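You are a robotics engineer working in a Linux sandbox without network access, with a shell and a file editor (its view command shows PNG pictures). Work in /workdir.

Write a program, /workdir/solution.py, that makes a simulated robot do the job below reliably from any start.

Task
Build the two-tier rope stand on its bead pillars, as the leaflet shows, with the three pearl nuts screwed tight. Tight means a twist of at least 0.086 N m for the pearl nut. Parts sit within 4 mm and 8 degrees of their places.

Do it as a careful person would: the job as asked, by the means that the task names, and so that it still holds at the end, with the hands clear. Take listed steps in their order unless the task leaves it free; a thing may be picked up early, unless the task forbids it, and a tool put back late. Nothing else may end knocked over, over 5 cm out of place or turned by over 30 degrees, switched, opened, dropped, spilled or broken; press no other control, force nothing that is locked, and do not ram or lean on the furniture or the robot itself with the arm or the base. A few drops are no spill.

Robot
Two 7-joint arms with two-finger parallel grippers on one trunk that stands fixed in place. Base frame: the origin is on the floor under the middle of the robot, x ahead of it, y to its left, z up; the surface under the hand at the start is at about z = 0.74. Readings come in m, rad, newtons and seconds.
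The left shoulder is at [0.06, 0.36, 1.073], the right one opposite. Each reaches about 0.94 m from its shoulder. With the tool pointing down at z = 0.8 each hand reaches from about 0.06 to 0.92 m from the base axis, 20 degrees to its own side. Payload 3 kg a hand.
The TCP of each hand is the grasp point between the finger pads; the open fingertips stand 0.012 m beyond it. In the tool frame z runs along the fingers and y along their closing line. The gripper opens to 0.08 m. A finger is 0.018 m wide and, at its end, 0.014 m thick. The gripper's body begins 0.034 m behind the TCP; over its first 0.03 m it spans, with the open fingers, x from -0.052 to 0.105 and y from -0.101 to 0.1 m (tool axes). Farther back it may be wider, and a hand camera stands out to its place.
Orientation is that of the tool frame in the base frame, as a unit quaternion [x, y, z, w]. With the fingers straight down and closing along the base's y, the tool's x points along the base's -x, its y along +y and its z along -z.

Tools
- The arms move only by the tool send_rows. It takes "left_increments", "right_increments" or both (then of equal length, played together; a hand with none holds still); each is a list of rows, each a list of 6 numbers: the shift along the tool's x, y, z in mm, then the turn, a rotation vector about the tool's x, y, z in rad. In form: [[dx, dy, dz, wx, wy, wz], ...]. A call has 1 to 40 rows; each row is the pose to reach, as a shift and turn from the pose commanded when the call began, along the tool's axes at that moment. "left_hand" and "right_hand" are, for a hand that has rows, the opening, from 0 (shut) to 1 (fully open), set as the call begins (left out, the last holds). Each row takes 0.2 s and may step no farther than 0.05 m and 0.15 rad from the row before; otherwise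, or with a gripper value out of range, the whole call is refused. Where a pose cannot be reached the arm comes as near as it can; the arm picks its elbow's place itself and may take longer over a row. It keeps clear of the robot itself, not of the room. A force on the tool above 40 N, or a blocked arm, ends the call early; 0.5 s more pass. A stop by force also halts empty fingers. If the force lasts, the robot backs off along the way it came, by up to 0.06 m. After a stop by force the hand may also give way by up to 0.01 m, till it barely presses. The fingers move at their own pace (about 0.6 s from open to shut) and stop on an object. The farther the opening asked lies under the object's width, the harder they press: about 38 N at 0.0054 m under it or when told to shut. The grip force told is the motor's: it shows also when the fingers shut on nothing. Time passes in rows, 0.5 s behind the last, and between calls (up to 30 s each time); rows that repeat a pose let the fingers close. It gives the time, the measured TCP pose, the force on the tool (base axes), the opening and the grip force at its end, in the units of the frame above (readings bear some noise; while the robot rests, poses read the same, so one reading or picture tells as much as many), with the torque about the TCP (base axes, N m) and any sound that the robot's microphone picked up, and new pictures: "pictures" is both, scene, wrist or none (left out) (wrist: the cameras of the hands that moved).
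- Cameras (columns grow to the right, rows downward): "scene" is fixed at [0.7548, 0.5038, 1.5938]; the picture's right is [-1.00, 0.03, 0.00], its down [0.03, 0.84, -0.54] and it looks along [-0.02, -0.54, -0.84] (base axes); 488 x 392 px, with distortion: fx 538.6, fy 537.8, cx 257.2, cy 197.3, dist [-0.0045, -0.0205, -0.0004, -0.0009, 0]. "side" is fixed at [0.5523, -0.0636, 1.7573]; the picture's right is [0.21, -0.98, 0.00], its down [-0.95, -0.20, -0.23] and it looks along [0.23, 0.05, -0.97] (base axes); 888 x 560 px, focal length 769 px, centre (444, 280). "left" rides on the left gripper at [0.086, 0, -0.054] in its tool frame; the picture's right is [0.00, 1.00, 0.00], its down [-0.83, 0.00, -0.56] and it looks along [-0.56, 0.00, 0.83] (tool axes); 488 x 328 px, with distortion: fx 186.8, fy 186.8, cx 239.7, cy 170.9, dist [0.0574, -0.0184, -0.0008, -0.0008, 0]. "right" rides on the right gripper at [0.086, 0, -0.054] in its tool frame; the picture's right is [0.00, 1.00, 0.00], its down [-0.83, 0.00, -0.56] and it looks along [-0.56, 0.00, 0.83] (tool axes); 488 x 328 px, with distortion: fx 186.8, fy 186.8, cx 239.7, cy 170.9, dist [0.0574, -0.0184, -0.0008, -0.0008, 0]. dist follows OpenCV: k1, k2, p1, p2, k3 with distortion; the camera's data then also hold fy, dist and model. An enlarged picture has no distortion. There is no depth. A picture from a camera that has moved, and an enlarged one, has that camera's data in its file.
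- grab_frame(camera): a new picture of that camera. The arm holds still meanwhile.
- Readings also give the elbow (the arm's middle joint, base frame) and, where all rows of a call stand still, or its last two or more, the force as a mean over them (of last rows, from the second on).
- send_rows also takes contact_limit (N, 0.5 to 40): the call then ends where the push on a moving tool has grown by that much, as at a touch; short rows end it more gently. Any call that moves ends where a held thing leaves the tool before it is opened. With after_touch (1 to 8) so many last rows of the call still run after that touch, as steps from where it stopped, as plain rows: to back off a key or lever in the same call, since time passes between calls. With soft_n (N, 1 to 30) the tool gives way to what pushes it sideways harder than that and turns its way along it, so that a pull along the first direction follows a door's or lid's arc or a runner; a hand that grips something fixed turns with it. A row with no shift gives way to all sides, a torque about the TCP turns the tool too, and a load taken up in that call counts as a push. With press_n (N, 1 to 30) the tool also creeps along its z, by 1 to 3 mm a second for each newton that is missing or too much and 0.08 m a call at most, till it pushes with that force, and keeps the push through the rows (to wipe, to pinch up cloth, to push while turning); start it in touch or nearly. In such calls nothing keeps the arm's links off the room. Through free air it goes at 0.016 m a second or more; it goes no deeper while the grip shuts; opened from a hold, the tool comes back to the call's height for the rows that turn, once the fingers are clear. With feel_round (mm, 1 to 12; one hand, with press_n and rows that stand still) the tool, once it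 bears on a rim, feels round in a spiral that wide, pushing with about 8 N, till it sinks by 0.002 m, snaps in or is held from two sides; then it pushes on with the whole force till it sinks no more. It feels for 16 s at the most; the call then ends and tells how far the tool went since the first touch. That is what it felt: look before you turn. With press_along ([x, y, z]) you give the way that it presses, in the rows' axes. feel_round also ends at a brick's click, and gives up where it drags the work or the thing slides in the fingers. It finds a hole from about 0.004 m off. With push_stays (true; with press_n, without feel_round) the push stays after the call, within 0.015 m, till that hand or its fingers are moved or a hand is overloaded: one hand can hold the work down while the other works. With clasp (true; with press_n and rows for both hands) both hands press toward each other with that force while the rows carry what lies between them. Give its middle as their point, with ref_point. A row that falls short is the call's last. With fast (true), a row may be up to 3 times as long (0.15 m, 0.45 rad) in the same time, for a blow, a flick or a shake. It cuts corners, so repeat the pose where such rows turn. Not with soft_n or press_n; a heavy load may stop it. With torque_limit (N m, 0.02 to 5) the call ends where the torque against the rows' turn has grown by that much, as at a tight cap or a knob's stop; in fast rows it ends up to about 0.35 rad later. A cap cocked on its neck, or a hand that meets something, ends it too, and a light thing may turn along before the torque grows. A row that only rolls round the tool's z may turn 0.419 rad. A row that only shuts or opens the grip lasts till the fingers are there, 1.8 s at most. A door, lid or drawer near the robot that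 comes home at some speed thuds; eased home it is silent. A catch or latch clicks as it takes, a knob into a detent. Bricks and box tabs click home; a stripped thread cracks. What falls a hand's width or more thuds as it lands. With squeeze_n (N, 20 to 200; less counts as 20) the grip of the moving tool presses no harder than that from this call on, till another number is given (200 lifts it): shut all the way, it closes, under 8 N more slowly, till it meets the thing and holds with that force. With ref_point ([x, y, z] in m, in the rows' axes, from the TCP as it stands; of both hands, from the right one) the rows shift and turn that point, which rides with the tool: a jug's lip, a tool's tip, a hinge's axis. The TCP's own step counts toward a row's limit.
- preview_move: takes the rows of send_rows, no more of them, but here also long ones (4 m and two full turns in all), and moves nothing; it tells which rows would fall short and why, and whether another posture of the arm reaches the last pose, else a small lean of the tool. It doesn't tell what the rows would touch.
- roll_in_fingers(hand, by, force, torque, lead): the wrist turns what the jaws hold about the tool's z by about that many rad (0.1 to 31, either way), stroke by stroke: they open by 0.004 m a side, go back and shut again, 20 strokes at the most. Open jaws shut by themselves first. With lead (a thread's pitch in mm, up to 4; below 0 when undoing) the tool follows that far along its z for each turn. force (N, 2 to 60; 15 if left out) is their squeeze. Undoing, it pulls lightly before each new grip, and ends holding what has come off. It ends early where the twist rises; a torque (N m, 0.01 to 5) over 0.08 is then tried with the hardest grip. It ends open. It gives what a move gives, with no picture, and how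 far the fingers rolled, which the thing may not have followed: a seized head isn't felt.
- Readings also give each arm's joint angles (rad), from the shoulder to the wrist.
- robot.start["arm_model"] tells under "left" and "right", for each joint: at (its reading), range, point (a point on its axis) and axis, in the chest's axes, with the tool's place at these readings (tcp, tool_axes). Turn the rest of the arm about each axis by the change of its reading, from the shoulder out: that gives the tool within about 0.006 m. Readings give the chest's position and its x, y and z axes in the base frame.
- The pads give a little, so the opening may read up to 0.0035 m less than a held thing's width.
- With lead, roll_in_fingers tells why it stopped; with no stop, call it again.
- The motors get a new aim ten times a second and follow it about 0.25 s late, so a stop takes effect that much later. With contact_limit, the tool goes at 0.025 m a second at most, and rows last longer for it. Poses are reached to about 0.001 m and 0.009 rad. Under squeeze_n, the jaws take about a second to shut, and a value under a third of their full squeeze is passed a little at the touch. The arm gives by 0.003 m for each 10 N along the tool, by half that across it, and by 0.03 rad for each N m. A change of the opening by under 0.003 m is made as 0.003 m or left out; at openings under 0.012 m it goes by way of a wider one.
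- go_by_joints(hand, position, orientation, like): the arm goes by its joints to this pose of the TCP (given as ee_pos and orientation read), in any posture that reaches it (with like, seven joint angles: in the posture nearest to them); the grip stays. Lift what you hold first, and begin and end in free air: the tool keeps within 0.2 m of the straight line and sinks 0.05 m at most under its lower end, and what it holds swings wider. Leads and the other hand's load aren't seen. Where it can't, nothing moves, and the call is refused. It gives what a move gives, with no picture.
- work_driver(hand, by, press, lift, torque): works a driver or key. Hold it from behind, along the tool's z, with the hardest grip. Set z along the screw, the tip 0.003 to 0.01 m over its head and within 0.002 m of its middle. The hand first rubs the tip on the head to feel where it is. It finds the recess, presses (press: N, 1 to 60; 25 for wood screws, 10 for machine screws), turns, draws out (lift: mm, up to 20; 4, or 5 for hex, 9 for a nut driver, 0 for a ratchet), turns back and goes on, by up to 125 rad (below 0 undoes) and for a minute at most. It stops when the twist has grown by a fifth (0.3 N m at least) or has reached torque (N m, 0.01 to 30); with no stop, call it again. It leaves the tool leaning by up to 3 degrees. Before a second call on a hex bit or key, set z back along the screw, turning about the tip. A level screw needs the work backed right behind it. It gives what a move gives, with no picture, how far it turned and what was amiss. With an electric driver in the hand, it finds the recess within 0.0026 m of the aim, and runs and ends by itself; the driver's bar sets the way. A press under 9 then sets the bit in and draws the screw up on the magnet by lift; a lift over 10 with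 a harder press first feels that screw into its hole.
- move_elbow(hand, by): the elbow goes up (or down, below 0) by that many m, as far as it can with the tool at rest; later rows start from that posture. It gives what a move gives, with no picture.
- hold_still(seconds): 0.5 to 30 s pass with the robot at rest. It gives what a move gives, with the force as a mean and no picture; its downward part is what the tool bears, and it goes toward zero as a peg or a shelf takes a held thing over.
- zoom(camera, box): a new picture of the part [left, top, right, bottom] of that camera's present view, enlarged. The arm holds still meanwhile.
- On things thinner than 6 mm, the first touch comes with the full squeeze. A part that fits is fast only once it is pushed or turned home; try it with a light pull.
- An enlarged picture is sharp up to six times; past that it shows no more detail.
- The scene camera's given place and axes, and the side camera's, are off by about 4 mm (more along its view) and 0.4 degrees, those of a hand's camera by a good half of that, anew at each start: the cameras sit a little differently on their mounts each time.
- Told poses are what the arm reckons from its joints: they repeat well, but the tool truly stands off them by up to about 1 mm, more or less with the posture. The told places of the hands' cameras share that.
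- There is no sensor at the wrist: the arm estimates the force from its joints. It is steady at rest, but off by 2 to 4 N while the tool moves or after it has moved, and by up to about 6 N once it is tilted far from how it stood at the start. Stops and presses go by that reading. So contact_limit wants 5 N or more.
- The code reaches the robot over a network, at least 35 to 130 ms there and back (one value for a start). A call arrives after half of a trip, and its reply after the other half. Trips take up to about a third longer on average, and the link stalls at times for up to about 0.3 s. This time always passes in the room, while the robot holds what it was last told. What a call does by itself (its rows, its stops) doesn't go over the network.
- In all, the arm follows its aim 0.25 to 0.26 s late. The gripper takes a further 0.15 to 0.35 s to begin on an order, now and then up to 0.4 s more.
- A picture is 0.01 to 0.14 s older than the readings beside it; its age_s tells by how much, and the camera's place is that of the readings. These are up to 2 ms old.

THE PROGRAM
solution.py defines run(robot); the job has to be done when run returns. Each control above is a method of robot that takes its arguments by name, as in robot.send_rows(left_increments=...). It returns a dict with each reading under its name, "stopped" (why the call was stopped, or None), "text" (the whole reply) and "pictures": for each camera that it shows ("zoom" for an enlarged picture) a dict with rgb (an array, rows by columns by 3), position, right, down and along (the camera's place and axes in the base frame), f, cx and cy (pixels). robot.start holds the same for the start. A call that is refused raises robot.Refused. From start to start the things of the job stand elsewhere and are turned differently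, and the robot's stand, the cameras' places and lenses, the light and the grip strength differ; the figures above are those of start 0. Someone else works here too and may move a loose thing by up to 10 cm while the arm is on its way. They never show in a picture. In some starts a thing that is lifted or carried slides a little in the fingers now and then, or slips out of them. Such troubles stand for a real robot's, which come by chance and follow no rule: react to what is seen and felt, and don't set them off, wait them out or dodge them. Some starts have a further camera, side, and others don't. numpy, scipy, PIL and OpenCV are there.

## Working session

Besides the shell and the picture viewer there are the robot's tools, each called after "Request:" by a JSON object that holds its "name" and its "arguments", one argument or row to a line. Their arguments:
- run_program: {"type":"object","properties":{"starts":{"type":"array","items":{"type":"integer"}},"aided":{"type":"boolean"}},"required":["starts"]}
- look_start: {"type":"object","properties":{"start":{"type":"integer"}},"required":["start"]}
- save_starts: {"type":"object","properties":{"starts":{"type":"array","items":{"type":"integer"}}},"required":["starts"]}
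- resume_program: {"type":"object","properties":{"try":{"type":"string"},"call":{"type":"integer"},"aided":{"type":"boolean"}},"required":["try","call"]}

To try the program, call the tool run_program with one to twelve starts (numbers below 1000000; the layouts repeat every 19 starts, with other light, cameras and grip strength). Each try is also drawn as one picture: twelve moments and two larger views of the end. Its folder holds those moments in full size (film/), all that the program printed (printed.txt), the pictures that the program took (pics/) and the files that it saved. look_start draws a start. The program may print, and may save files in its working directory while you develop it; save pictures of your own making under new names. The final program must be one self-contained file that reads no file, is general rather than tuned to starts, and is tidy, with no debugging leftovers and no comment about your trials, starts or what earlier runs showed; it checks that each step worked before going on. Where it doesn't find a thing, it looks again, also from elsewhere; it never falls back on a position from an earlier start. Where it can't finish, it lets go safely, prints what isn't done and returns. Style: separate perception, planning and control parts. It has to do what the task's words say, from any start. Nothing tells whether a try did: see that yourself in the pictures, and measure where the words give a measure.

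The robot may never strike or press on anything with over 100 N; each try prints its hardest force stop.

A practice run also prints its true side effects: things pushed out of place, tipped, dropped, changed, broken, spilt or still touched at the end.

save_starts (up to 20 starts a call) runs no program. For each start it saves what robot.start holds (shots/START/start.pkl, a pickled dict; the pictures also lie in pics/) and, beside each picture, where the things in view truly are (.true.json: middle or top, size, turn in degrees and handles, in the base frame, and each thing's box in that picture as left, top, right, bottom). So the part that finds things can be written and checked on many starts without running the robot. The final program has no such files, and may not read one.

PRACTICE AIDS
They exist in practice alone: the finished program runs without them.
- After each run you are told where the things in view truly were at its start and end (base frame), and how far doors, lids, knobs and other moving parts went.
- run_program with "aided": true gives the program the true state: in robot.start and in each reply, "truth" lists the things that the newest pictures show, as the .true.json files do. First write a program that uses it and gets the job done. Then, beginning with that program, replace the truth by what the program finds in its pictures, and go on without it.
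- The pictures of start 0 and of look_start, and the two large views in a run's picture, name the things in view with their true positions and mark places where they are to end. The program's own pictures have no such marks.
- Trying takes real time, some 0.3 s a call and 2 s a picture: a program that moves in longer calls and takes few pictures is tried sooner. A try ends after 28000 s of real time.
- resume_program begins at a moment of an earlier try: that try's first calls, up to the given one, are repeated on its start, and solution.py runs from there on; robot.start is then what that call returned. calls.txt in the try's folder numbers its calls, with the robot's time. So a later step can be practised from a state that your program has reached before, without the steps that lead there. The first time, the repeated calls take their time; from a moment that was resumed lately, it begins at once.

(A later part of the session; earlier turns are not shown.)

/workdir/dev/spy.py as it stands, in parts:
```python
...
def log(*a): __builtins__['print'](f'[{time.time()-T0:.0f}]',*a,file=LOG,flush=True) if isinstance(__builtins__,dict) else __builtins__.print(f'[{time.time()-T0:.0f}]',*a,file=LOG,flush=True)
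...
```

Request:
{"name": "run_program", "arguments": {
  "starts": [151,152,153,154,155,156,157,158],
  "aided": true
}}

```text
start 151: the program ran to its end; ended at 1359 s after 725 calls; force stops 0; side effects: none; picture: runs/031_start151/film.png
truly, at the start (base frame, m): large rope tray middle [0.795, -0.054, 0.801], turned -90.0 degrees; small rope tray middle [0.813, -0.269, 0.76], turned -90.0 degrees; pillar bead middle [0.861, 0.105, 0.762], turned -90.0 degrees; pillar bead middle [0.791, 0.176, 0.762], turned -90.0 degrees; pillar bead middle [0.722, 0.246, 0.762], turned -90.0 degrees; pillar pearl middle [0.791, 0.106, 0.762], turned -90.0 degrees; pillar pearl middle [0.721, 0.176, 0.762], turned -90.0 degrees; pillar pearl middle [0.862, 0.245, 0.762], turned -90.0 degrees; pillar bead middle [0.721, 0.106, 0.762], turned -90.0 degrees; pillar bead middle [0.861, 0.175, 0.762], turned -90.0 degrees; pillar bead middle [0.792, 0.246, 0.762], turned -90.0 degrees; pearl nut middle [0.679, -0.204, 0.767], turned -90.0 degrees; pearl nut middle [0.678, -0.279, 0.767], turned -90.0 degrees; pearl nut middle [0.678, -0.354, 0.767], turned -90.0 degrees
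truly, at the end (base frame, m): large rope tray middle [0.696, -0.035, 0.801], turned -89.0 degrees; small rope tray middle [0.814, -0.269, 0.76], turned -90.0 degrees; pillar bead middle [0.74, -0.034, 0.824], turned -45.0 degrees; pillar bead middle [0.674, 0.003, 0.772], turned -77.0 degrees; pillar bead middle [0.675, -0.073, 0.772], turned -89.0 degrees; pillar pearl middle [0.676, -0.073, 0.798], turned -91.0 degrees; pillar pearl middle [0.674, 0.003, 0.798], turned 25.0 degrees; pillar pearl middle [0.74, -0.034, 0.798], turned 91.0 degrees; pillar bead middle [0.673, 0.003, 0.824], turned 99.0 degrees; pillar bead middle [0.675, -0.074, 0.824], turned -90.0 degrees; pillar bead middle [0.74, -0.033, 0.772], turned -85.0 degrees; pearl nut middle [0.679, -0.204, 0.767], turned -90.0 degrees; pearl nut middle [0.678, -0.279, 0.767], turned -90.0 degrees; pearl nut middle [0.678, -0.354, 0.767], turned -90.0 degrees
Setback: the blue bead slipped out of the fingers.
Setback: the blue bead slipped out of the fingers.
Setback: let go on purpose.
Setback: the finger did not get onto the pearl bead.
Setback: the pearl bead is not where it was.
Setback: the pearl bead is not where it was.
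Setback: the pearl bead is not where it was.
Setback: let go on purpose.
Setback: the pearl bead slipped out of the fingers.
Setback: the pearl bead is not where it was.
Setback: the pearl bead is not where it was.
Setback: let go on purpose.
Setback: the blue bead is not where it was.
Setback: there is no room to take the blue bead this way.
Setback: the blue bead is not where it was.
Setback: the blue bead is not where it was.
Setback: the blue bead is not where it was.
Setback: the blue bead is not where it was.
Setback: the blue bead is not where it was.
Setback: there is no room to take the blue bead this way.
Not done: 1 small tray not put on, 3 nut(s) not screwed tight.

start 152: the program ran to its end; ended at 443 s after 233 calls; force stops 0; side effects: tt bead is still touched; picture: runs/031_start152/film.png
truly, at the start (base frame, m): large rope tray middle [0.8, -0.05, 0.801], turned -90.0 degrees; small rope tray middle [0.82, -0.265, 0.76], turned -90.0 degrees; pillar bead middle [0.865, 0.11, 0.762], turned -90.0 degrees; pillar bead middle [0.795, 0.18, 0.762], turned -90.0 degrees; pillar bead middle [0.725, 0.25, 0.762], turned -90.0 degrees; pillar pearl middle [0.795, 0.11, 0.762], turned -90.0 degrees; pillar pearl middle [0.725, 0.18, 0.762], turned -90.0 degrees; pillar pearl middle [0.865, 0.25, 0.762], turned -90.0 degrees; pillar bead middle [0.725, 0.11, 0.762], turned -90.0 degrees; pillar bead middle [0.865, 0.18, 0.762], turned -90.0 degrees; pillar bead middle [0.795, 0.25, 0.762], turned -90.0 degrees; pearl nut middle [0.685, -0.2, 0.767], turned -90.0 degrees; pearl nut middle [0.685, -0.275, 0.767], turned -90.0 degrees; pearl nut middle [0.685, -0.35, 0.767], turned -90.0 degrees; brown work board middle [0.755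, -0.05, 0.744], turned -90.0 degrees
truly, at the end (base frame, m): large rope tray middle [0.696, -0.027, 0.801], turned -90.0 degrees; small rope tray middle [0.82, -0.265, 0.76], turned -90.0 degrees; pillar bead middle [0.865, 0.11, 0.762], turned -90.0 degrees; pillar bead middle [0.674, 0.011, 0.772], turned -90.0 degrees; pillar bead middle [0.673, -0.065, 0.772], turned -90.0 degrees; pillar pearl middle [0.463, -0.33, 0.972], turned -47.0 degrees; pillar pearl middle [0.674, -0.065, 0.798], turned -90.0 degrees; pillar pearl middle [0.865, 0.25, 0.762], turned -90.0 degrees; pillar bead middle [0.718, -0.131, 0.764], turned 174.0 degrees; pillar bead middle [0.865, 0.18, 0.762], turned -90.0 degrees; pillar bead middle [0.74, -0.027, 0.772], turned -90.0 degrees; pearl nut middle [0.684, -0.204, 0.767], turned -91.0 degrees; pearl nut middle [0.685, -0.275, 0.767], turned -90.0 degrees; pearl nut middle [0.685, -0.35, 0.767], turned -90.0 degrees
Setback: let go on purpose.
Setback: there is no room to take the blue bead this way.
Setback: there is no room to take the blue bead this way.
Setback: the blue bead slipped out of the fingers.
Setback: let go on purpose.
Setback: there is no place to set the pearl bead down.
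Setback: there is no place to set the pearl bead down.
Setback: there is no place to set the pearl bead down.
Setback: there is no place to set the pearl bead down.
Setback: there is no place to set the pearl bead down.
Setback: there is no place to set the pearl bead down.
Setback: there is no place to set the pearl bead down.
Setback: there is no place to set the pearl bead down.
Setback: there is no place to set the pearl bead down.
Setback: there is no place to set the pearl bead down.
Setback: there is no place to set the pearl bead down.
Setback: there is no place to set the pearl bead down.
Setback: there is no place to set the pearl bead down.
Not done: 5 bead(s) not threaded, 1 small tray not put on, 3 nut(s) not screwed tight.

start 153: the program ran to its end; ended at 952 s after 546 calls; force stops 0; side effects: none; picture: runs/031_start153/film.png
truly, at the start (base frame, m): large rope tray middle [0.8, -0.05, 0.801], turned -90.0 degrees; small rope tray middle [0.82, -0.265, 0.76], turned -90.0 degrees; pillar bead middle [0.865, 0.11, 0.762], turned -90.0 degrees; pillar bead middle [0.795, 0.18, 0.762], turned -90.0 degrees; pillar bead middle [0.725, 0.25, 0.762], turned -90.0 degrees; pillar pearl middle [0.795, 0.11, 0.762], turned -90.0 degrees; pillar pearl middle [0.725, 0.18, 0.762], turned -90.0 degrees; pillar pearl middle [0.865, 0.25, 0.762], turned -90.0 degrees; pillar bead middle [0.725, 0.11, 0.762], turned -90.0 degrees; pillar bead middle [0.865, 0.18, 0.762], turned -90.0 degrees; pillar bead middle [0.795, 0.25, 0.762], turned -90.0 degrees; pearl nut middle [0.685, -0.2, 0.767], turned -90.0 degrees; pearl nut middle [0.685, -0.275, 0.767], turned -90.0 degrees; pearl nut middle [0.685, -0.35, 0.767], turned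 -90.0 degrees; brown work board middle [0.755, -0.05, 0.744], turned -90.0 degrees
truly, at the end (base frame, m): large rope tray middle [0.697, -0.027, 0.801], turned -89.0 degrees; small rope tray middle [0.82, -0.265, 0.76], turned -90.0 degrees; pillar bead middle [0.865, 0.11, 0.762], turned -90.0 degrees; pillar bead middle [0.795, 0.18, 0.762], turned -90.0 degrees; pillar bead middle [0.676, -0.065, 0.772], turned -87.0 degrees; pillar pearl middle [0.675, -0.065, 0.798], turned -98.0 degrees; pillar pearl middle [0.73, 0.012, 0.775], turned 18.0 degrees; pillar pearl middle [0.741, -0.026, 0.798], turned -65.0 degrees; pillar bead middle [0.741, -0.027, 0.772], turned -73.0 degrees; pillar bead middle [0.865, 0.18, 0.762], turned -90.0 degrees; pillar bead middle [0.674, 0.011, 0.772], turned -140.0 degrees; pearl nut middle [0.685, -0.2, 0.767], turned -90.0 degrees; pearl nut middle [0.685, -0.275, 0.767], turned -90.0 degrees; pearl nut middle [0.685, -0.35, 0.767], turned -90.0 degrees
Setback: let go on purpose.
Setback: there is no room to take the blue bead this way.
Setback: there is no room to take the blue bead this way.
Setback: let go on purpose.
Setback: let go on purpose.
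Setback: there is no room to take the pearl bead this way.
Setback: the pearl bead is not where it was.
Setback: no pearl bead is to be seen.
Setback: no pearl bead is to be seen.
Setback: no pearl bead is to be seen.
Not done: 4 bead(s) not threaded, 1 small tray not put on, 3 nut(s) not screwed tight.

start 154: the program ran to its end; ended at 1092 s after 546 calls; force stops 0; side effects: none; picture: runs/031_start154/film.png
truly, at the start (base frame, m): large rope tray middle [0.804, -0.062, 0.801], turned -90.0 degrees; small rope tray middle [0.825, -0.277, 0.76], turned -90.0 degrees; pillar bead middle [0.868, 0.098, 0.762], turned -90.0 degrees; pillar bead middle [0.798, 0.168, 0.762], turned -90.0 degrees; pillar bead middle [0.727, 0.238, 0.762], turned -90.0 degrees; pillar pearl middle [0.798, 0.098, 0.762], turned -90.0 degrees; pillar pearl middle [0.728, 0.168, 0.762], turned -90.0 degrees; pillar pearl middle [0.867, 0.238, 0.762], turned -90.0 degrees; pillar bead middle [0.728, 0.098, 0.762], turned -90.0 degrees; pillar bead middle [0.868, 0.168, 0.762], turned -90.0 degrees; pillar bead middle [0.797, 0.238, 0.762], turned -90.0 degrees; pearl nut middle [0.689, -0.213, 0.767], turned -90.0 degrees; pearl nut middle [0.69, -0.288, 0.767], turned -90.0 degrees; pearl nut middle [0.69, -0.363, 0.767], turned -90.0 degrees; brown work board middle [0.759, -0.062, 0.744], turned -90.0 degrees
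truly, at the end (base frame, m): large rope tray middle [0.691, -0.034, 0.801], turned -89.0 degrees; small rope tray middle [0.825, -0.277, 0.76], turned -90.0 degrees; pillar bead middle [0.868, 0.098, 0.762], turned -90.0 degrees; pillar bead middle [0.763, 0.238, 0.764], turned -46.0 degrees; pillar bead middle [0.671, -0.072, 0.772], turned -89.0 degrees; pillar pearl middle [0.837, 0.032, 0.762], turned -88.0 degrees; pillar pearl middle [0.744, -0.171, 0.764], turned -78.0 degrees; pillar pearl middle [0.67, -0.072, 0.798], turned -91.0 degrees; pillar bead middle [0.735, -0.032, 0.772], turned -89.0 degrees; pillar bead middle [0.868, 0.168, 0.762], turned -90.0 degrees; pillar bead middle [0.668, 0.004, 0.772], turned -89.0 degrees; pearl nut middle [0.689, -0.213, 0.767], turned -90.0 degrees; pearl nut middle [0.69, -0.288, 0.767], turned -90.0 degrees; pearl nut middle [0.69, -0.363, 0.767], turned -90.0 degrees
Setback: let go on purpose.
Setback: the blue bead is not where it was.
Setback: there is no room to take the blue bead this way.
Setback: there is no room to take the blue bead this way.
Setback: there is no room to take the blue bead this way.
Setback: let go on purpose.
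Setback: there is no room to take the pearl bead this way.
Setback: there is no room to take the pearl bead this way.
Setback: there is no room to take the pearl bead this way.
Setback: the pearl bead slipped out of the fingers.
Not done: 5 bead(s) not threaded, 1 small tray not put on, 3 nut(s) not screwed tight.

start 155: the program ran to its end; ended at 1218 s after 545 calls; force stops 0; side effects: none; picture: runs/031_start155/film.png
truly, at the start (base frame, m): large rope tray middle [0.8, -0.05, 0.801], turned -90.0 degrees; small rope tray middle [0.82, -0.265, 0.76], turned -90.0 degrees; pillar bead middle [0.865, 0.11, 0.762], turned -90.0 degrees; pillar bead middle [0.795, 0.18, 0.762], turned -90.0 degrees; pillar bead middle [0.725, 0.25, 0.762], turned -90.0 degrees; pillar pearl middle [0.795, 0.11, 0.762], turned -90.0 degrees; pillar pearl middle [0.725, 0.18, 0.762], turned -90.0 degrees; pillar pearl middle [0.865, 0.25, 0.762], turned -90.0 degrees; pillar bead middle [0.725, 0.11, 0.762], turned -90.0 degrees; pillar bead middle [0.865, 0.18, 0.762], turned -90.0 degrees; pillar bead middle [0.795, 0.25, 0.762], turned -90.0 degrees; pearl nut middle [0.685, -0.2, 0.767], turned -90.0 degrees; pearl nut middle [0.685, -0.275, 0.767], turned -90.0 degrees; pearl nut middle [0.685, -0.35, 0.767], turned -90.0 degrees; brown work board middle [0.755, -0.05, 0.744], turned -90.0 degrees
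truly, at the end (base frame, m): large rope tray middle [0.695, -0.027, 0.801], turned -90.0 degrees; small rope tray middle [0.82, -0.265, 0.76], turned -90.0 degrees; pillar bead middle [0.865, 0.11, 0.762], turned -90.0 degrees; pillar bead middle [0.673, 0.011, 0.772], turned -90.0 degrees; pillar bead middle [0.725, 0.249, 0.764], turned 140.0 degrees; pillar pearl middle [0.761, 0.147, 0.762], turned -48.0 degrees; pillar pearl middle [0.674, -0.065, 0.798], turned -97.0 degrees; pillar pearl middle [0.739, -0.026, 0.798], turned -83.0 degrees; pillar bead middle [0.74, -0.027, 0.772], turned -90.0 degrees; pillar bead middle [0.865, 0.18, 0.762], turned -90.0 degrees; pillar bead middle [0.674, -0.065, 0.772], turned -97.0 degrees; pearl nut middle [0.685, -0.2, 0.767], turned -90.0 degrees; pearl nut middle [0.685, -0.275, 0.767], turned -90.0 degrees; pearl nut middle [0.685, -0.35, 0.767], turned -90.0 degrees
Setback: let go on purpose.
Setback: let go on purpose.
Setback: there is no room to take the pearl bead this way.
Setback: the pearl bead is not where it was.
Setback: there is no room to take the pearl bead this way.
Setback: the pearl bead is not where it was.
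Setback: there is no room to take the pearl bead this way.
Setback: the pearl bead is not where it was.
Setback: the pearl bead is not where it was.
Setback: there is no room to take the pearl bead this way.
Setback: the pearl bead is not where it was.
Setback: the pearl bead is not where it was.
Setback: the pearl bead is not where it was.
Setback: there is no room to take the pearl bead this way.
Setback: the pearl bead is not where it was.
Setback: the pearl bead is not where it was.
Setback: the pearl bead is not where it was.
Setback: there is no room to take the pearl bead this way.
Setback: there is no room to take the pearl bead this way.
Setback: there is no room to take the pearl bead this way.
Setback: the pearl bead is not where it was.
Setback: the pearl bead is not where it was.
Setback: the pearl bead is not where it was.
Not done: 4 bead(s) not threaded, 1 small tray not put on, 3 nut(s) not screwed tight.

start 156: the program ran to its end; ended at 914 s after 468 calls; force stops 0; side effects: tt bead is still touched; picture: runs/031_start156/film.png
truly, at the start (base frame, m): large rope tray middle [0.8, -0.05, 0.801], turned -90.0 degrees; small rope tray middle [0.82, -0.265, 0.76], turned -90.0 degrees; pillar bead middle [0.865, 0.11, 0.762], turned -90.0 degrees; pillar bead middle [0.795, 0.18, 0.762], turned -90.0 degrees; pillar bead middle [0.725, 0.25, 0.762], turned -90.0 degrees; pillar pearl middle [0.795, 0.11, 0.762], turned -90.0 degrees; pillar pearl middle [0.725, 0.18, 0.762], turned -90.0 degrees; pillar pearl middle [0.865, 0.25, 0.762], turned -90.0 degrees; pillar bead middle [0.725, 0.11, 0.762], turned -90.0 degrees; pillar bead middle [0.865, 0.18, 0.762], turned -90.0 degrees; pillar bead middle [0.795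, 0.25, 0.762], turned -90.0 degrees; pearl nut middle [0.685, -0.2, 0.767], turned -90.0 degrees; pearl nut middle [0.685, -0.275, 0.767], turned -90.0 degrees; pearl nut middle [0.685, -0.35, 0.767], turned -90.0 degrees
truly, at the end (base frame, m): large rope tray middle [0.696, -0.027, 0.801], turned -90.0 degrees; small rope tray middle [0.82, -0.265, 0.76], turned -90.0 degrees; pillar bead middle [0.673, -0.065, 0.824], turned -81.0 degrees; pillar bead middle [0.74, -0.027, 0.772], turned -90.0 degrees; pillar bead middle [0.674, -0.066, 0.772], turned -90.0 degrees; pillar pearl middle [0.673, -0.066, 0.798], turned -87.0 degrees; pillar pearl middle [0.674, 0.01, 0.798], turned -102.0 degrees; pillar pearl middle [0.739, -0.027, 0.798], turned -89.0 degrees; pillar bead middle [0.673, 0.01, 0.772], turned -104.0 degrees; pillar bead middle [0.459, -0.329, 0.974], turned 149.0 degrees; pillar bead middle [0.746, -0.172, 0.764], turned 139.0 degrees; pearl nut middle [0.685, -0.2, 0.767], turned -90.0 degrees; pearl nut middle [0.685, -0.275, 0.767], turned -90.0 degrees; pearl nut middle [0.685, -0.35, 0.767], turned -90.0 degrees
Setback: let go on purpose.
Setback: the blue bead is not where it was.
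Setback: the blue bead is not where it was.
Setback: there is no room to take the blue bead this way.
Setback: the pearl bead slipped out of the fingers.
Setback: the pearl bead is not where it was.
Setback: let go on purpose.
Setback: there is no room to take the blue bead this way.
Setback: let go on purpose.
Setback: there is no place to set the blue bead down.
Setback: there is no place to set the blue bead down.
Setback: there is no place to set the blue bead down.
Setback: there is no place to set the blue bead down.
Setback: there is no place to set the blue bead down.
Setback: there is no place to set the blue bead down.
Setback: there is no place to set the blue bead down.
Setback: there is no place to set the blue bead down.
Setback: there is no place to set the blue bead down.
Setback: there is no place to set the blue bead down.
Setback: there is no place to set the blue bead down.
Not done: 2 bead(s) not threaded, 1 small tray not put on, 3 nut(s) not screwed tight.

start 157: the program ran to its end; ended at 1198 s after 658 calls; force stops 0; side effects: none; picture: runs/031_start157/film.png
truly, at the start (base frame, m): large rope tray middle [0.787, -0.062, 0.801], turned -90.0 degrees; small rope tray middle [0.807, -0.277, 0.76], turned -90.0 degrees; pillar bead middle [0.852, 0.098, 0.762], turned -90.0 degrees; pillar bead middle [0.782, 0.168, 0.762], turned -90.0 degrees; pillar bead middle [0.712, 0.238, 0.762], turned -90.0 degrees; pillar pearl middle [0.782, 0.098, 0.762], turned -90.0 degrees; pillar pearl middle [0.712, 0.168, 0.762], turned -90.0 degrees; pillar pearl middle [0.852, 0.238, 0.762], turned -90.0 degrees; pillar bead middle [0.712, 0.098, 0.762], turned -90.0 degrees; pillar bead middle [0.852, 0.168, 0.762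], turned -90.0 degrees; pillar bead middle [0.782, 0.238, 0.762], turned -90.0 degrees; pearl nut middle [0.672, -0.212, 0.767], turned -90.0 degrees; pearl nut middle [0.672, -0.287, 0.767], turned -90.0 degrees; pearl nut middle [0.672, -0.362, 0.767], turned -90.0 degrees; brown work board middle [0.742, -0.062, 0.744], turned -90.0 degrees
truly, at the end (base frame, m): large rope tray middle [0.689, -0.043, 0.801], turned -89.0 degrees; small rope tray middle [0.807, -0.277, 0.76], turned -90.0 degrees; pillar bead middle [0.667, -0.005, 0.824], turned -90.0 degrees; pillar bead middle [0.733, -0.043, 0.824], turned -129.0 degrees; pillar bead middle [0.667, -0.081, 0.772], turned -94.0 degrees; pillar pearl middle [0.666, -0.082, 0.798], turned -89.0 degrees; pillar pearl middle [0.733, -0.043, 0.798], turned -90.0 degrees; pillar pearl middle [0.666, -0.005, 0.798], turned -88.0 degrees; pillar bead middle [0.733, -0.042, 0.772], turned -90.0 degrees; pillar bead middle [0.667, -0.082, 0.824], turned -90.0 degrees; pillar bead middle [0.667, -0.006, 0.772], turned -89.0 degrees; pearl nut middle [0.672, -0.212, 0.767], turned -90.0 degrees; pearl nut middle [0.672, -0.287, 0.767], turned -90.0 degrees; pearl nut middle [0.672, -0.362, 0.767], turned -90.0 degrees
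Setback: the blue bead is not where it was.
Setback: let go on purpose.
Setback: there is no room to take the pearl bead this way.
Setback: there is no room to take the pearl bead this way.
Setback: there is no room to take the pearl bead this way.
Setback: there is no room to take the pearl bead this way.
Setback: the pearl bead is not where it was.
Setback: the pearl bead is not where it was.
Setback: the pearl bead is not where it was.
Setback: there is no room to take the pearl bead this way.
Setback: let go on purpose.
Setback: let go on purpose.
Setback: there is no room to take the blue bead this way.
Setback: there is no room to take the blue bead this way.
Not done: 1 small tray not put on, 3 nut(s) not screwed tight.

start 158: the program ran to its end; ended at 486 s after 282 calls; force stops 0; side effects: tt bead is still touched; picture: runs/031_start158/film.png
truly, at the start (base frame, m): large rope tray middle [0.789, -0.059, 0.801], turned -89.0 degrees; small rope tray middle [0.812, -0.274, 0.76], turned -89.0 degrees; pillar bead middle [0.851, 0.102, 0.762], turned -89.0 degrees; pillar bead middle [0.78, 0.171, 0.762], turned -89.0 degrees; pillar bead middle [0.709, 0.24, 0.762], turned -89.0 degrees; pillar pearl middle [0.781, 0.101, 0.762], turned -89.0 degrees; pillar pearl middle [0.71, 0.17, 0.762], turned -89.0 degrees; pillar pearl middle [0.849, 0.242, 0.762], turned -89.0 degrees; pillar bead middle [0.711, 0.1, 0.762], turned -89.0 degrees; pillar bead middle [0.85, 0.172, 0.762], turned -89.0 degrees; pillar bead middle [0.779, 0.241, 0.762], turned -89.0 degrees; pearl nut middle [0.676, -0.211, 0.767], turned -89.0 degrees; pearl nut middle [0.677, -0.286, 0.767], turned -89.0 degrees; pearl nut middle [0.678, -0.361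, 0.767], turned -89.0 degrees; brown work board middle [0.744, -0.06, 0.744], turned -89.0 degrees
truly, at the end (base frame, m): large rope tray middle [0.692, -0.036, 0.801], turned -90.0 degrees; small rope tray middle [0.812, -0.274, 0.76], turned -89.0 degrees; pillar bead middle [0.851, 0.102, 0.762], turned -89.0 degrees; pillar bead middle [0.67, 0.002, 0.772], turned -88.0 degrees; pillar bead middle [0.669, -0.074, 0.772], turned -89.0 degrees; pillar pearl middle [0.67, 0.002, 0.798], turned -94.0 degrees; pillar pearl middle [0.67, -0.075, 0.798], turned -87.0 degrees; pillar pearl middle [0.452, 0.33, 0.971], turned 70.0 degrees; pillar bead middle [0.735, -0.036, 0.772], turned -90.0 degrees; pillar bead middle [0.85, 0.172, 0.762], turned -89.0 degrees; pillar bead middle [0.744, 0.238, 0.764], turned 113.0 degrees; pearl nut middle [0.676, -0.211, 0.767], turned -89.0 degrees; pearl nut middle [0.677, -0.286, 0.767], turned -89.0 degrees; pearl nut middle [0.678, -0.361, 0.767], turned -89.0 degrees
Setback: let go on purpose.
Setback: let go on purpose.
Setback: there is no room to take the pearl bead this way.
Setback: let go on purpose.
Setback: there is no place to set the pearl bead down.
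Setback: there is no place to set the pearl bead down.
Setback: there is no place to set the pearl bead down.
Setback: there is no place to set the pearl bead down.
Setback: there is no place to set the pearl bead down.
Setback: there is no place to set the pearl bead down.
Setback: there is no place to set the pearl bead down.
Setback: there is no place to set the pearl bead down.
Setback: there is no place to set the pearl bead down.
Setback: there is no place to set the pearl bead down.
Setback: there is no place to set the pearl bead down.
Setback: there is no place to set the pearl bead down.
Setback: there is no place to set the pearl bead down.
Setback: there is no place to set the pearl bead down.
Not done: 4 bead(s) not threaded, 1 small tray not put on, 3 nut(s) not screwed tight.
```

```bash
cd /workdir && cat > dev/brief.sh <<'E'
#!/bin/sh
grep -E "DROP|PRINT|> [0-9]+ (drag|pick_up|set_down)|recognise|CRASH" runs/$1/log.txt | grep -v "None None" | sed 's/recognise \[[^]]*\]/rec/; s/  */ /g' | awk '/DROP/{on=1} on' | cut -c1-${2:-170} | uniq -f1
E
chmod +x dev/brief.sh; for s in 152 158; do echo == $s; dev/brief.sh 031_start$s; done
```

```text
== 152
[178] DROP 2 blue [1, 0, 1] [-11. -67.] [([-12.0, -67.0, 23.0], 0)]
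[178] PRINT Setback: let go on purpose.
[184] ~ 105 rec blue [ 0.6845 -0.0946 0.7723] tilt 0 ERR [ 0.5 -0.6 0.3] tilt 0/0
[274] > 105 drag blue [ 0.6845 -0.0946 0.7723] tilt 0
[379] ~ 114 rec blue [ 0.6976 -0.088 0.7745] tilt 85 ERR [ 0.6 -0. 0.5] tilt 85/52
[431] > 114 pick_up left blue [ 0.6976 -0.088 0.7745] tilt 85 [ 0.6979 -0.095 0.782 -88. -0. 0. ]
[447] PRINT Setback: there is no room to take the blue bead this way.
[470] > 120 pick_up right blue [ 0.6972 -0.0879 0.7747] tilt 77 [ 0.6975 -0.0949 0.7822 92. -0. 0. ]
[491] PRINT Setback: there is no room to take the blue bead this way.
[565] > 127 pick_up right blue [ 0.6974 -0.0872 0.7745] tilt 68 [ 0.6995 -0.0846 0.7841 -80. -32. -20. ]
[598] > 136 set_down right
[606] PRINT Setback: the blue bead slipped out of the fingers.
[615] ~ 143 rec blue [ 0.7229 -0.1335 0.7561] tilt 77 ERR [ 4.9 -2.5 -7.9] tilt 77/59
[616] > 143 pick_up left blue [0.7955 0.1798 0.7625] tilt 0 [ 0.7955 0.1798 0.7675 -10. -0. 0. ]
[655] > 164 pick_up left pearl [0.7255 0.1799 0.7625] tilt 0 [ 0.7255 0.1799 0.7675 -20. -0. 0. ]
[692] > 184 pick_up left pearl [0.7959 0.1097 0.762 ] tilt 0 [ 0.7959 0.1097 0.767 -20. -0. 0. ]
[732] DROP 4 pearl [1, 1, 2] [ 64. -24.] [([66.0, -26.0, 26.0], 27)]
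[732] PRINT Setback: let go on purpose.
[743] ~ 206 rec pearl [ 0.7613 -0.0527 0.7743] tilt 83 ERR [-0.7 0.3 -0.7] tilt 83/27
[746] ~ 207 rec blue [ 0.7183 -0.1303 0.7647] tilt 0 ERR [0.3 0.7 0.7] tilt 0/59
[794] > 207 drag pearl [ 0.7613 -0.0527 0.7743] tilt 83
[898] ~ 219 rec pearl [ 0.7429 -0.0639 0.7757] tilt 90 ERR [-0.1 0.1 1.7] tilt 90/90
[936] > 220 pick_up right pearl [ 0.7429 -0.0639 0.7757] tilt 90 [ 0.7457 -0.0668 0.7832 135. -0. 0. ]
[959] ~ 226 rec blue [ 0.7188 -0.1307 0.7655] tilt 64 ERR [0.8 0.3 1.5] tilt 64/59
[964] > 230 set_down right
[965] PRINT Setback: there is no place to set the pearl bead down.
[968] > 231 set_down right
[968] PRINT Setback: there is no place to set the pearl bead down.
[968] > 231 set_down right
[968] PRINT Setback: there is no place to set the pearl bead down.
[968] > 231 set_down right
[969] PRINT Setback: there is no place to set the pearl bead down.
[969] > 231 set_down right
[969] PRINT Setback: there is no place to set the pearl bead down.
[969] > 231 set_down right
[969] PRINT Setback: there is no place to set the pearl bead down.
[969] > 231 set_down right
[969] PRINT Setback: there is no place to set the pearl bead down.
[969] > 231 set_down right
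[969] PRINT Setback: there is no place to set the pearl bead down.
[969] > 231 set_down right
[969] PRINT Setback: there is no place to set the pearl bead down.
[969] > 231 set_down right
[969] PRINT Setback: there is no place to set the pearl bead down.
[969] > 231 set_down right
[969] PRINT Setback: there is no place to set the pearl bead down.
[969] > 231 set_down right
[969] PRINT Setback: there is no place to set the pearl bead down.
[969] > 231 set_down right
[970] PRINT Setback: there is no place to set the pearl bead down.
[978] PRINT Not done: 5 bead(s) not threaded, 1 small tray not put on, 3 nut(s) not screwed tight.
== 158
[133] DROP 1 blue [0, 0, 1] [68. 8.] [([69.0, 11.0, 26.0], 32)]
[133] PRINT Setback: let go on purpose.
[139] ~ 85 rec blue [ 0.7609 -0.0255 0.7743] tilt 78 ERR [-1.1 -0.5 -0.7] tilt 78/32
[168] > 86 drag blue [ 0.7609 -0.0255 0.7743] tilt 78
[263] ~ 97 rec blue [ 0.7513 -0.0146 0.7749] tilt 71 ERR [0.3 0.4 0.9] tilt 71/71
[310] > 97 pick_up left blue [ 0.7513 -0.0146 0.7749] tilt 71 [ 0.7471 -0.0145 0.7842 -144. 25. 20. ]
[350] > 108 set_down left
[370] ~ 119 rec blue [0.7441 0.2374 0.7652] tilt 73 ERR [ 0.1 -0.6 1.2] tilt 73/71
[372] > 119 pick_up left blue [0.7115 0.0998 0.7627] tilt 0 [ 0.7115 0.0998 0.7677 -60. -0. 0. ]
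[409] > 139 pick_up left blue [0.781 0.1705 0.7618] tilt 0 [ 0.781 0.1705 0.7668 -10. -0. 0. ]
[445] > 159 pick_up left pearl [0.7107 0.1696 0.7622] tilt 0 [ 0.7107 0.1696 0.7672 -20. -0. 0. ]
[470] DROP 3 pearl [1, 1, 1] [-53. 43.] [([-52.0, 45.0, 23.0], 0)]
[470] PRINT Setback: let go on purpose.
[477] ~ 181 rec pearl [0.6412 0.0083 0.7729] tilt 0 ERR [ 0.2 -0.7 0.9] tilt 0/0
[601] > 181 pick_up left pearl [0.6412 0.0083 0.7729] tilt 0 [ 0.6438 0.0038 0.7818 -210. -18. -20. ]
[631] PRINT Setback: there is no room to take the pearl bead this way.
[703] > 188 drag pearl [0.6408 0.0083 0.7728] tilt 0
[830] ~ 202 rec pearl [ 0.6406 -0.0268 0.7727] tilt 0 ERR [-0.4 -0.8 0.7] tilt 0/0
[834] > 202 pick_up right pearl [ 0.6406 -0.0268 0.7727] tilt 0 [ 0.6366 -0.0268 0.7802 0. -0. 0. ]
[890] > 224 pick_up left pearl [0.7819 0.1004 0.7619] tilt 0 [ 0.7819 0.1004 0.7669 -20. -0. 0. ]
[928] > 245 pick_up left pearl [0.85 0.2415 0.7623] tilt 0 [ 0.8489 0.2416 0.7674 -10. 12. -0. ]
[962] DROP 5 pearl [1, 2, 2] [-11. 67.] [([-2.0, 70.0, 26.0], 76)]
[962] PRINT Setback: let go on purpose.
[975] ~ 269 rec pearl [0.6901 0.0328 0.7752] tilt 77 ERR [ 0.1 -1.2 0.2] tilt 77/76
[1004] > 269 pick_up left pearl [0.6901 0.0328 0.7752] tilt 77 [ 0.692 0.0272 0.7835 -96. 12. -20. ]
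[1027] ~ 274 rec pearl [ 0.4831 -0.1348 0.7657] tilt 90 ERR [-186.9 -59.8 -32.3] tilt 90/0
[1035] > 278 set_down left
[1035] PRINT Setback: there is no place to set the pearl bead down.
[1039] > 279 set_down left
[1039] PRINT Setback: there is no place to set the pearl bead down.
[1039] > 279 set_down left
[1039] PRINT Setback: there is no place to set the pearl bead down.
[1039] > 279 set_down left
[1040] PRINT Setback: there is no place to set the pearl bead down.
[1040] > 279 set_down left
[1040] PRINT Setback: there is no place to set the pearl bead down.
[1040] > 279 set_down left
[1041] PRINT Setback: there is no place to set the pearl bead down.
[1041] > 279 set_down left
[1041] PRINT Setback: there is no place to set the pearl bead down.
[1041] > 279 set_down left
[1042] PRINT Setback: there is no place to set the pearl bead down.
[1042] > 279 set_down left
[1042] PRINT Setback: there is no place to set the pearl bead down.
[1042] > 279 set_down left
[1042] PRINT Setback: there is no place to set the pearl bead down.
[1042] > 279 set_down left
[1043] PRINT Setback: there is no place to set the pearl bead down.
[1043] > 279 set_down left
[1043] PRINT Setback: there is no place to set the pearl bead down.
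[1043] > 279 set_down left
[1043] PRINT Setback: there is no place to set the pearl bead down.
[1043] > 279 set_down left
[1043] PRINT Setback: there is no place to set the pearl bead down.
[1056] PRINT Not done: 4 bead(s) not threaded, 1 small tray not put on, 3 nut(s) not screwed tight.
```

```bash
cd /workdir && for s in 154 155; do echo == $s; dev/brief.sh 031_start$s 150; done
```

```text
== 154
[192] DROP 2 blue [0, 1, 1] [4. 3.] [([2.0, 2.0, 22.0], 0)]
[192] PRINT Setback: let go on purpose.
[199] ~ 108 rec blue [ 0.6946 -0.0311 0.7731] tilt 0 ERR [ 0.6 -0.1 1.1] tilt 0/0
[302] > 108 drag blue [ 0.6946 -0.0311 0.7731] tilt 0
[381] ~ 118 rec blue [ 0.6952 -0.029 0.7738] tilt 0 ERR [ 0.2 -0. 1.8] tilt 0/0
[386] ~ 119 rec pearl [0.8688 0.2379 0.7655] tilt 0 ERR [ 1.8 -0.1 3.5] tilt 0/0
[455] > 119 drag blue [ 0.6952 -0.029 0.7738] tilt 0
[513] ~ 128 rec blue [ 0.6999 -0.0387 0.775 ] tilt 0 ERR [-0.1 -0.7 3. ] tilt 0/0
[638] > 128 drag blue [ 0.6999 -0.0387 0.775 ] tilt 0
[723] ~ 137 rec blue [ 0.7131 -0.046 0.7761] tilt 90 ERR [1.1 0. 2.1] tilt 90/52
[726] ~ 138 rec pearl [0.8381 0.0316 0.765 ] tilt 0 ERR [ 1.1 -0.4 3. ] tilt 0/0
[763] > 139 pick_up right blue [ 0.7131 -0.046 0.7761] tilt 90 [ 0.7062 -0.0465 0.7836 184. -0. 0. ]
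[782] ~ 144 rec blue [ 0.7112 -0.0475 0.775 ] tilt 80 ERR [-0.8 -1.5 1. ] tilt 80/52
[790] PRINT Setback: the blue bead is not where it was.
[844] > 147 pick_up left blue [ 0.7112 -0.0475 0.775 ] tilt 80 [ 0.708 -0.0538 0.7825 -117. -0. 0. ]
[879] PRINT Setback: there is no room to take the blue bead this way.
[934] > 157 pick_up left blue [ 0.7115 -0.0463 0.7745] tilt 81 [ 0.7045 -0.0465 0.782 -179. -0. 0. ]
[958] PRINT Setback: there is no room to take the blue bead this way.
[981] > 164 pick_up left blue [ 0.7107 -0.0455 0.7741] tilt 75 [ 0.7074 -0.0517 0.7816 -119. -0. 0. ]
[1001] PRINT Setback: there is no room to take the blue bead this way.
[1033] > 171 pick_up left blue [ 0.7119 -0.0462 0.7751] tilt 76 [ 0.7049 -0.0468 0.7826 -176. -0. 0. ]
[1063] > 180 set_down left
[1086] ~ 190 rec blue [0.7634 0.2375 0.7639] tilt 89 ERR [ 0.4 -0.5 -0.1] tilt 89/52
[1087] > 190 pick_up left blue [0.7286 0.0979 0.7632] tilt 0 [ 0.7286 0.0979 0.7682 -70. -0. 0. ]
[1124] > 210 pick_up left pearl [0.7282 0.1679 0.7627] tilt 0 [ 0.7282 0.1679 0.7677 -20. -0. 0. ]
[1160] DROP 3 pearl [1, 1, 1] [-11. -67.] [([-10.0, -70.0, 25.0], 30)]
[1160] PRINT Setback: let go on purpose.
[1168] ~ 232 rec pearl [ 0.6822 -0.1026 0.7762] tilt 68 ERR [0.2 0.4 1.2] tilt 68/30
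[1192] > 233 drag pearl [ 0.6822 -0.1026 0.7762] tilt 68
[1248] ~ 245 rec pearl [ 0.6905 -0.1041 0.7732] tilt 0 ERR [ 0.5 -0.1 1.2] tilt 0/0
[1283] > 245 drag pearl [ 0.6905 -0.1041 0.7732] tilt 0
[1386] ~ 257 rec pearl [ 0.7196 -0.0793 0.777 ] tilt 83 ERR [-0.4 -0.3 2. ] tilt 83/98
[1388] ~ 258 rec nut [ 0.69 -0.2145 0.7713] tilt 0 ERR [ 1. -1.5 -0.7] tilt 0/0
[1403] > 258 pick_up right pearl [ 0.7196 -0.0793 0.777 ] tilt 83 [ 0.7215 -0.0828 0.7845 119. -0. 0. ]
[1431] > 267 set_down right
[1455] ~ 279 rec pearl [ 0.747 -0.1775 0.7673] tilt 90 ERR [ 1. -0.5 3.3] tilt 90/90
[1457] > 280 pick_up left pearl [0.8688 0.2379 0.7655] tilt 0 [ 0.8678 0.2381 0.7705 -10. 12. -0. ]
[1499] > 301 pick_up left pearl [0.8381 0.0316 0.765 ] tilt 0 [ 0.8363 0.0331 0.7702 -40. 25. 0. ]
[1504] PRINT Setback: there is no room to take the pearl bead this way.
[1510] > 307 pick_up right pearl [ 0.747 -0.1775 0.7673] tilt 90 [ 0.747 -0.1775 0.7723 3. -0. 0. ]
[1531] > 317 set_down right
[1557] ~ 328 rec pearl [ 0.7432 -0.1719 0.7673] tilt 90 ERR [1.2 0.1 3.3] tilt 90/90
[1559] ~ 329 rec pearl [0.8385 0.032 0.7661] tilt 0 ERR [1.5 0. 4.1] tilt 0/0
[1559] > 329 pick_up left pearl [0.8385 0.032 0.7661] tilt 0 [ 0.8366 0.0336 0.7712 -220. -25. 0. ]
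[1573] PRINT Setback: there is no room to take the pearl bead this way.
[1580] > 338 pick_up right pearl [ 0.7432 -0.1719 0.7673] tilt 90 [ 0.7432 -0.1719 0.7723 60. -0. 0. ]
[1594] ~ 345 rec pearl [0.8381 0.0313 0.7654] tilt 0 ERR [ 1.1 -0.7 3.4] tilt 0/0
[1603] > 349 set_down right
[1627] ~ 360 rec pearl [ 0.7466 -0.1743 0.7666] tilt 90 ERR [ 0.6 -0.3 2.6] tilt 90/90
[1630] > 361 pick_up left pearl [0.8381 0.0313 0.7654] tilt 0 [ 0.8363 0.0328 0.7705 -40. 25. 0. ]
[1642] PRINT Setback: there is no room to take the pearl bead this way.
[1648] > 369 pick_up right pearl [ 0.7466 -0.1743 0.7666] tilt 90 [ 0.7466 -0.1743 0.7716 0. -0. 0. ]
[1666] > 378 set_down right
[1688] ~ 388 rec pearl [ 0.7795 -0.1312 0.7659] tilt 90 ERR [ 0.5 -0.2 1.9] tilt 90/90
[1692] > 388 pick_up right pearl [ 0.7795 -0.1312 0.7659] tilt 90 [ 0.7795 -0.1312 0.7709 151. -0. 0. ]
[1709] > 397 set_down right
[1717] PRINT Setback: the pearl bead slipped out of the fingers.
[1728] ~ 405 rec pearl [ 0.7561 -0.2071 0.7671] tilt 90 ERR [ 1.1 -0.1 3.1] tilt 90/90
[1748] > 405 pick_up right pearl [ 0.7561 -0.2071 0.7671] tilt 90 [ 0.7561 -0.2071 0.7746 -29. -0. 0. ]
[1771] > 413 set_down right
[1796] ~ 424 rec pearl [ 0.7463 -0.1751 0.767 ] tilt 90 ERR [ 0.3 -0.1 3. ] tilt 90/90
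[1800] > 424 pick_up right pearl [ 0.7463 -0.1751 0.767 ] tilt 90 [ 0.7463 -0.1751 0.772 -40. -0. 0. ]
[1821] > 432 set_down right
[1849] ~ 444 rec pearl [ 0.7463 -0.175 0.7675] tilt 90 ERR [ 1.3 -1. 3.5] tilt 90/90
[1851] > 444 pick_up right pearl [ 0.7463 -0.175 0.7675] tilt 90 [ 0.7463 -0.175 0.7725 11. -0. 0. ]
[1862] ~ 450 rec blue [0.8705 0.0976 0.767 ] tilt 0 ERR [ 2.5 -0.4 5. ] tilt 0/0
[1872] > 454 set_down right
[1892] ~ 464 rec pearl [ 0.7792 -0.1316 0.7656] tilt 90 ERR [ 0.2 -0.6 1.6] tilt 90/90
[1895] > 464 pick_up right pearl [ 0.7792 -0.1316 0.7656] tilt 90 [ 0.7792 -0.1316 0.7706 90. -0. 0. ]
[1911] > 473 set_down right
[1932] ~ 484 rec pearl [ 0.7793 -0.1317 0.7673] tilt 90 ERR [ 1.3 -0.7 3.3] tilt 90/90
[1934] > 484 pick_up right pearl [ 0.7793 -0.1317 0.7673] tilt 90 [ 0.7793 -0.1317 0.7723 -30. -0. 0. ]
[1954] > 493 set_down right
[1976] ~ 502 rec pearl [ 0.7525 -0.1754 0.7657] tilt 90 ERR [ 0.5 -0.4 1.7] tilt 90/90
[1979] > 502 pick_up right pearl [ 0.7525 -0.1754 0.7657] tilt 90 [ 0.7525 -0.1754 0.7707 100. -0. 0. ]
[1997] > 511 set_down right
[2021] ~ 522 rec pearl [ 0.774 -0.1307 0.7655] tilt 90 ERR [ 0. -0.7 1.5] tilt 90/90
[2023] > 522 pick_up right pearl [ 0.774 -0.1307 0.7655] tilt 90 [ 0.774 -0.1307 0.7705 100. -0. 0. ]
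[2039] > 531 set_down right
[2064] ~ 542 rec pearl [ 0.7452 -0.1718 0.7681] tilt 90 ERR [ 1.2 -0.8 4.1] tilt 90/90
[2075] PRINT Not done: 5 bead(s) not threaded, 1 small tray not put on, 3 nut(s) not screwed tight.
== 155
[108] DROP 0 blue [0, 0, 0] [68. 8.] [([68.0, 10.0, 25.0], 32)]
[108] PRINT Setback: let go on purpose.
[115] ~ 66 rec blue [ 0.7633 -0.0175 0.7719] tilt 77 ERR [-0.7 -0.5 -3.1] tilt 77/32
[130] > 66 drag blue [ 0.7633 -0.0175 0.7719] tilt 77
[188] ~ 78 rec blue [ 0.7523 -0.0061 0.7748] tilt 71 ERR [ 0.3 -0.1 0.8] tilt 71/71
[241] > 78 pick_up left blue [ 0.7523 -0.0061 0.7748] tilt 71 [ 0.7481 -0.0056 0.7842 -150. 25. 20. ]
[288] > 90 set_down left
[311] ~ 102 rec blue [0.7254 0.2492 0.7649] tilt 71 ERR [0.4 0.2 0.9] tilt 71/71
[312] > 102 pick_up left blue [0.7955 0.2489 0.7625] tilt 0 [ 0.7955 0.2489 0.7675 -10. -0. 0. ]
[351] > 122 pick_up left blue [0.7249 0.1095 0.7629] tilt 0 [ 0.7249 0.1095 0.7679 -60. -0. 0. ]
[389] > 142 pick_up left blue [0.7952 0.1791 0.7625] tilt 0 [ 0.7952 0.1791 0.7675 -10. -0. 0. ]
[425] > 162 pick_up left pearl [0.7254 0.1793 0.7624] tilt 0 [ 0.7254 0.1793 0.7674 -20. -0. 0. ]
[459] > 182 pick_up left pearl [0.7958 0.1087 0.7615] tilt 0 [ 0.7958 0.1087 0.7665 -20. -0. 0. ]
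[491] DROP 4 pearl [1, 1, 2] [-53. -43.] [([-52.0, -44.0, 23.0], 0)]
[491] PRINT Setback: let go on purpose.
[499] ~ 204 rec pearl [ 0.6438 -0.0707 0.7731] tilt 0 ERR [-0.2 0.3 1.1] tilt 0/0
[623] > 204 drag pearl [ 0.6438 -0.0707 0.7731] tilt 0
[765] ~ 225 rec pearl [ 0.6442 -0.068 0.7736] tilt 0 ERR [ 0.2 -0. 1.6] tilt 0/0
[865] > 226 drag pearl [ 0.6442 -0.068 0.7736] tilt 0
[989] ~ 250 rec pearl [ 0.6424 -0.0451 0.7717] tilt 76 ERR [ 0.4 0.9 -2.3] tilt 76/52
[1011] > 250 pick_up right pearl [ 0.6424 -0.0451 0.7717] tilt 76 [ 0.6408 -0.0452 0.779 6. 12. 0. ]
[1029] PRINT Setback: there is no room to take the pearl bead this way.
[1051] > 256 pick_up left pearl [ 0.6453 -0.0457 0.7728] tilt 77 [ 0.6399 -0.0467 0.7793 11. 12. -0. ]
[1074] ~ 262 rec pearl [ 0.6431 -0.0466 0.7741] tilt 72 ERR [ 1.1 -0.6 0.1] tilt 72/52
[1074] PRINT Setback: the pearl bead is not where it was.
[1094] > 264 pick_up left pearl [ 0.6431 -0.0466 0.7741] tilt 72 [ 0.6391 -0.0472 0.7816 8. -0. 0. ]
[1112] PRINT Setback: there is no room to take the pearl bead this way.
[1136] > 270 pick_up left pearl [ 0.6425 -0.0465 0.7748] tilt 82 [ 0.6375 -0.048 0.7815 -164. -10. 0. ]
[1161] ~ 276 rec pearl [ 0.6417 -0.0468 0.7745] tilt 81 ERR [-0.3 -0.8 0.5] tilt 81/52
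[1164] PRINT Setback: the pearl bead is not where it was.
[1187] > 279 pick_up right pearl [ 0.6417 -0.0468 0.7745] tilt 81 [ 0.6444 -0.047 0.7826 176. -10. 0. ]
[1210] PRINT Setback: there is no room to take the pearl bead this way.
[1238] > 288 pick_up right pearl [ 0.6421 -0.0461 0.7749] tilt 92 [ 0.6382 -0.0468 0.7824 10. -0. 0. ]
[1261] ~ 294 rec pearl [ 0.6424 -0.0462 0.775 ] tilt 88 ERR [ 0.4 -0.2 1. ] tilt 88/52
[1261] PRINT Setback: the pearl bead is not where it was.
[1301] > 296 pick_up right pearl [ 0.6424 -0.0462 0.775 ] tilt 88 [ 0.6373 -0.0477 0.7817 197. -10. 0. ]
[1325] ~ 302 rec pearl [ 0.642 -0.0463 0.7746] tilt 76 ERR [-0. -0.3 0.6] tilt 76/52
[1328] PRINT Setback: the pearl bead is not where it was.
[1351] > 305 pick_up left pearl [ 0.642 -0.0463 0.7746] tilt 76 [ 0.642 -0.0463 0.7821 -181. -0. 0. ]
[1381] ~ 313 rec pearl [ 0.4338 -0.3179 0.7639] tilt 90 ERR [-208.2 -271.9 -10.1] tilt 90/52
[1390] PRINT Setback: there is no room to take the pearl bead this way.
[1419] > 318 pick_up left pearl [ 0.6424 -0.0465 0.7753] tilt 74 [ 0.6384 -0.0473 0.7828 11. -0. 0. ]
[1441] PRINT Setback: the pearl bead is not where it was.
[1444] > 325 pick_up left pearl [0.866 0.2488 0.7618] tilt 0 [ 0.8649 0.249 0.7669 -10. 12. -0. ]
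[1483] > 345 pick_up right pearl [ 0.4338 -0.3179 0.7639] tilt 90 [ 0.4322 -0.3161 0.7691 -49. 25. -0. ]
[1498] PRINT Setback: the pearl bead is not where it was.
[1512] ~ 360 rec pearl [ 0.6424 -0.0452 0.7713] tilt 76 ERR [ 0.4 0.8 -2.7] tilt 76/52
[1528] > 360 pick_up right pearl [ 0.6424 -0.0452 0.7713] tilt 76 [ 0.6409 -0.0454 0.7786 6. 12. 0. ]
[1546] ~ 365 rec pearl [ 0.6441 -0.0458 0.7737] tilt 85 ERR [ 2.1 0.2 -0.3] tilt 85/52
[1546] PRINT Setback: the pearl bead is not where it was.
[1569] > 367 pick_up left pearl [ 0.6441 -0.0458 0.7737] tilt 85 [ 0.6402 -0.0462 0.7812 6. -0. 0. ]
[1591] PRINT Setback: there is no room to take the pearl bead this way.
[1610] > 375 pick_up left pearl [ 0.6426 -0.0466 0.7746] tilt 87 [ 0.6409 -0.0443 0.7815 -169. -10. 20. ]
[1634] PRINT Setback: the pearl bead is not where it was.
[1645] ~ 387 rec pearl [ 0.6433 -0.0453 0.7773] tilt 87 ERR [1.3 0.7 3.3] tilt 87/52
[1675] > 387 pick_up left pearl [ 0.6433 -0.0453 0.7773] tilt 87 [ 0.64 -0.0432 0.7837 8. 25. -20. ]
[1701] PRINT Setback: the pearl bead is not where it was.
[1734] ~ 415 rec pearl [ 0.6425 -0.0446 0.7699] tilt 76 ERR [ 0.5 1.4 -4.1] tilt 76/52
[1755] > 415 pick_up right pearl [ 0.6425 -0.0446 0.7699] tilt 76 [ 0.6409 -0.0448 0.7773 6. 12. -0. ]
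[1783] PRINT Setback: the pearl bead is not where it was.
[1802] ~ 435 rec pearl [ 0.6421 -0.0447 0.7723] tilt 67 ERR [ 0.1 1.3 -1.7] tilt 67/52
[1819] > 435 pick_up right pearl [ 0.6421 -0.0447 0.7723] tilt 67 [ 0.6447 -0.0448 0.7804 177. -10. 0. ]
[1841] PRINT Setback: there is no room to take the pearl bead this way.
[1861] > 442 pick_up right pearl [ 0.6425 -0.0466 0.775 ] tilt 60 [ 0.6407 -0.0443 0.7819 192. -10. 20. ]
[1877] PRINT Setback: there is no room to take the pearl bead this way.
[1897] > 448 pick_up left pearl [ 0.6424 -0.0462 0.775 ] tilt 52 [ 0.6384 -0.0461 0.7825 -181. -0. 0. ]
[1925] ~ 456 rec pearl [ 0.4307 -0.3195 0.7631] tilt 90 ERR [-211.3 -273.5 -10.9] tilt 90/52
[1927] PRINT Setback: there is no room to take the pearl bead this way.
[1950] > 459 pick_up left pearl [ 0.6423 -0.0469 0.7751] tilt 52 [ 0.6383 -0.0475 0.7826 9. -0. 0. ]
[1977] > 468 set_down left
[1994] > 474 pick_up right pearl [ 0.4307 -0.3195 0.7631] tilt 90 [ 0.4323 -0.3213 0.7682 133. 25. 0. ]
[2004] PRINT Setback: the pearl bead is not where it was.
[2028] ~ 496 rec pearl [0.7274 0.1438 0.7612] tilt 88 ERR [ 1.4 -1.2 -2.8] tilt 88/52
[2030] > 496 pick_up left pearl [0.7274 0.1438 0.7612] tilt 88 [ 0.7258 0.1456 0.7663 -47. 25. 0. ]
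[2039] PRINT Setback: the pearl bead is not where it was.
[2049] ~ 507 rec pearl [0.7283 0.142 0.7599] tilt 88 ERR [ 2.3 -3. -4.1] tilt 88/52
[2056] > 509 pick_up left pearl [0.7283 0.142 0.7599] tilt 88 [ 0.7293 0.1422 0.765 -171. 12. 0. ]
[2069] PRINT Setback: the pearl bead is not where it was.
[2078] ~ 521 rec pearl [0.7254 0.1442 0.7643] tilt 74 ERR [-0.6 -0.8 0.3] tilt 74/52
[2084] > 522 pick_up left pearl [0.7254 0.1442 0.7643] tilt 74 [ 0.7254 0.1442 0.7693 -23. -0. 0. ]
[2104] > 530 set_down left
[2132] ~ 541 rec pearl [0.7613 0.148 0.762 ] tilt 0 ERR [0.3 1. 0. ] tilt 0/0
[2140] PRINT Not done: 4 bead(s) not threaded, 1 small tray not put on, 3 nut(s) not screwed tight.
```

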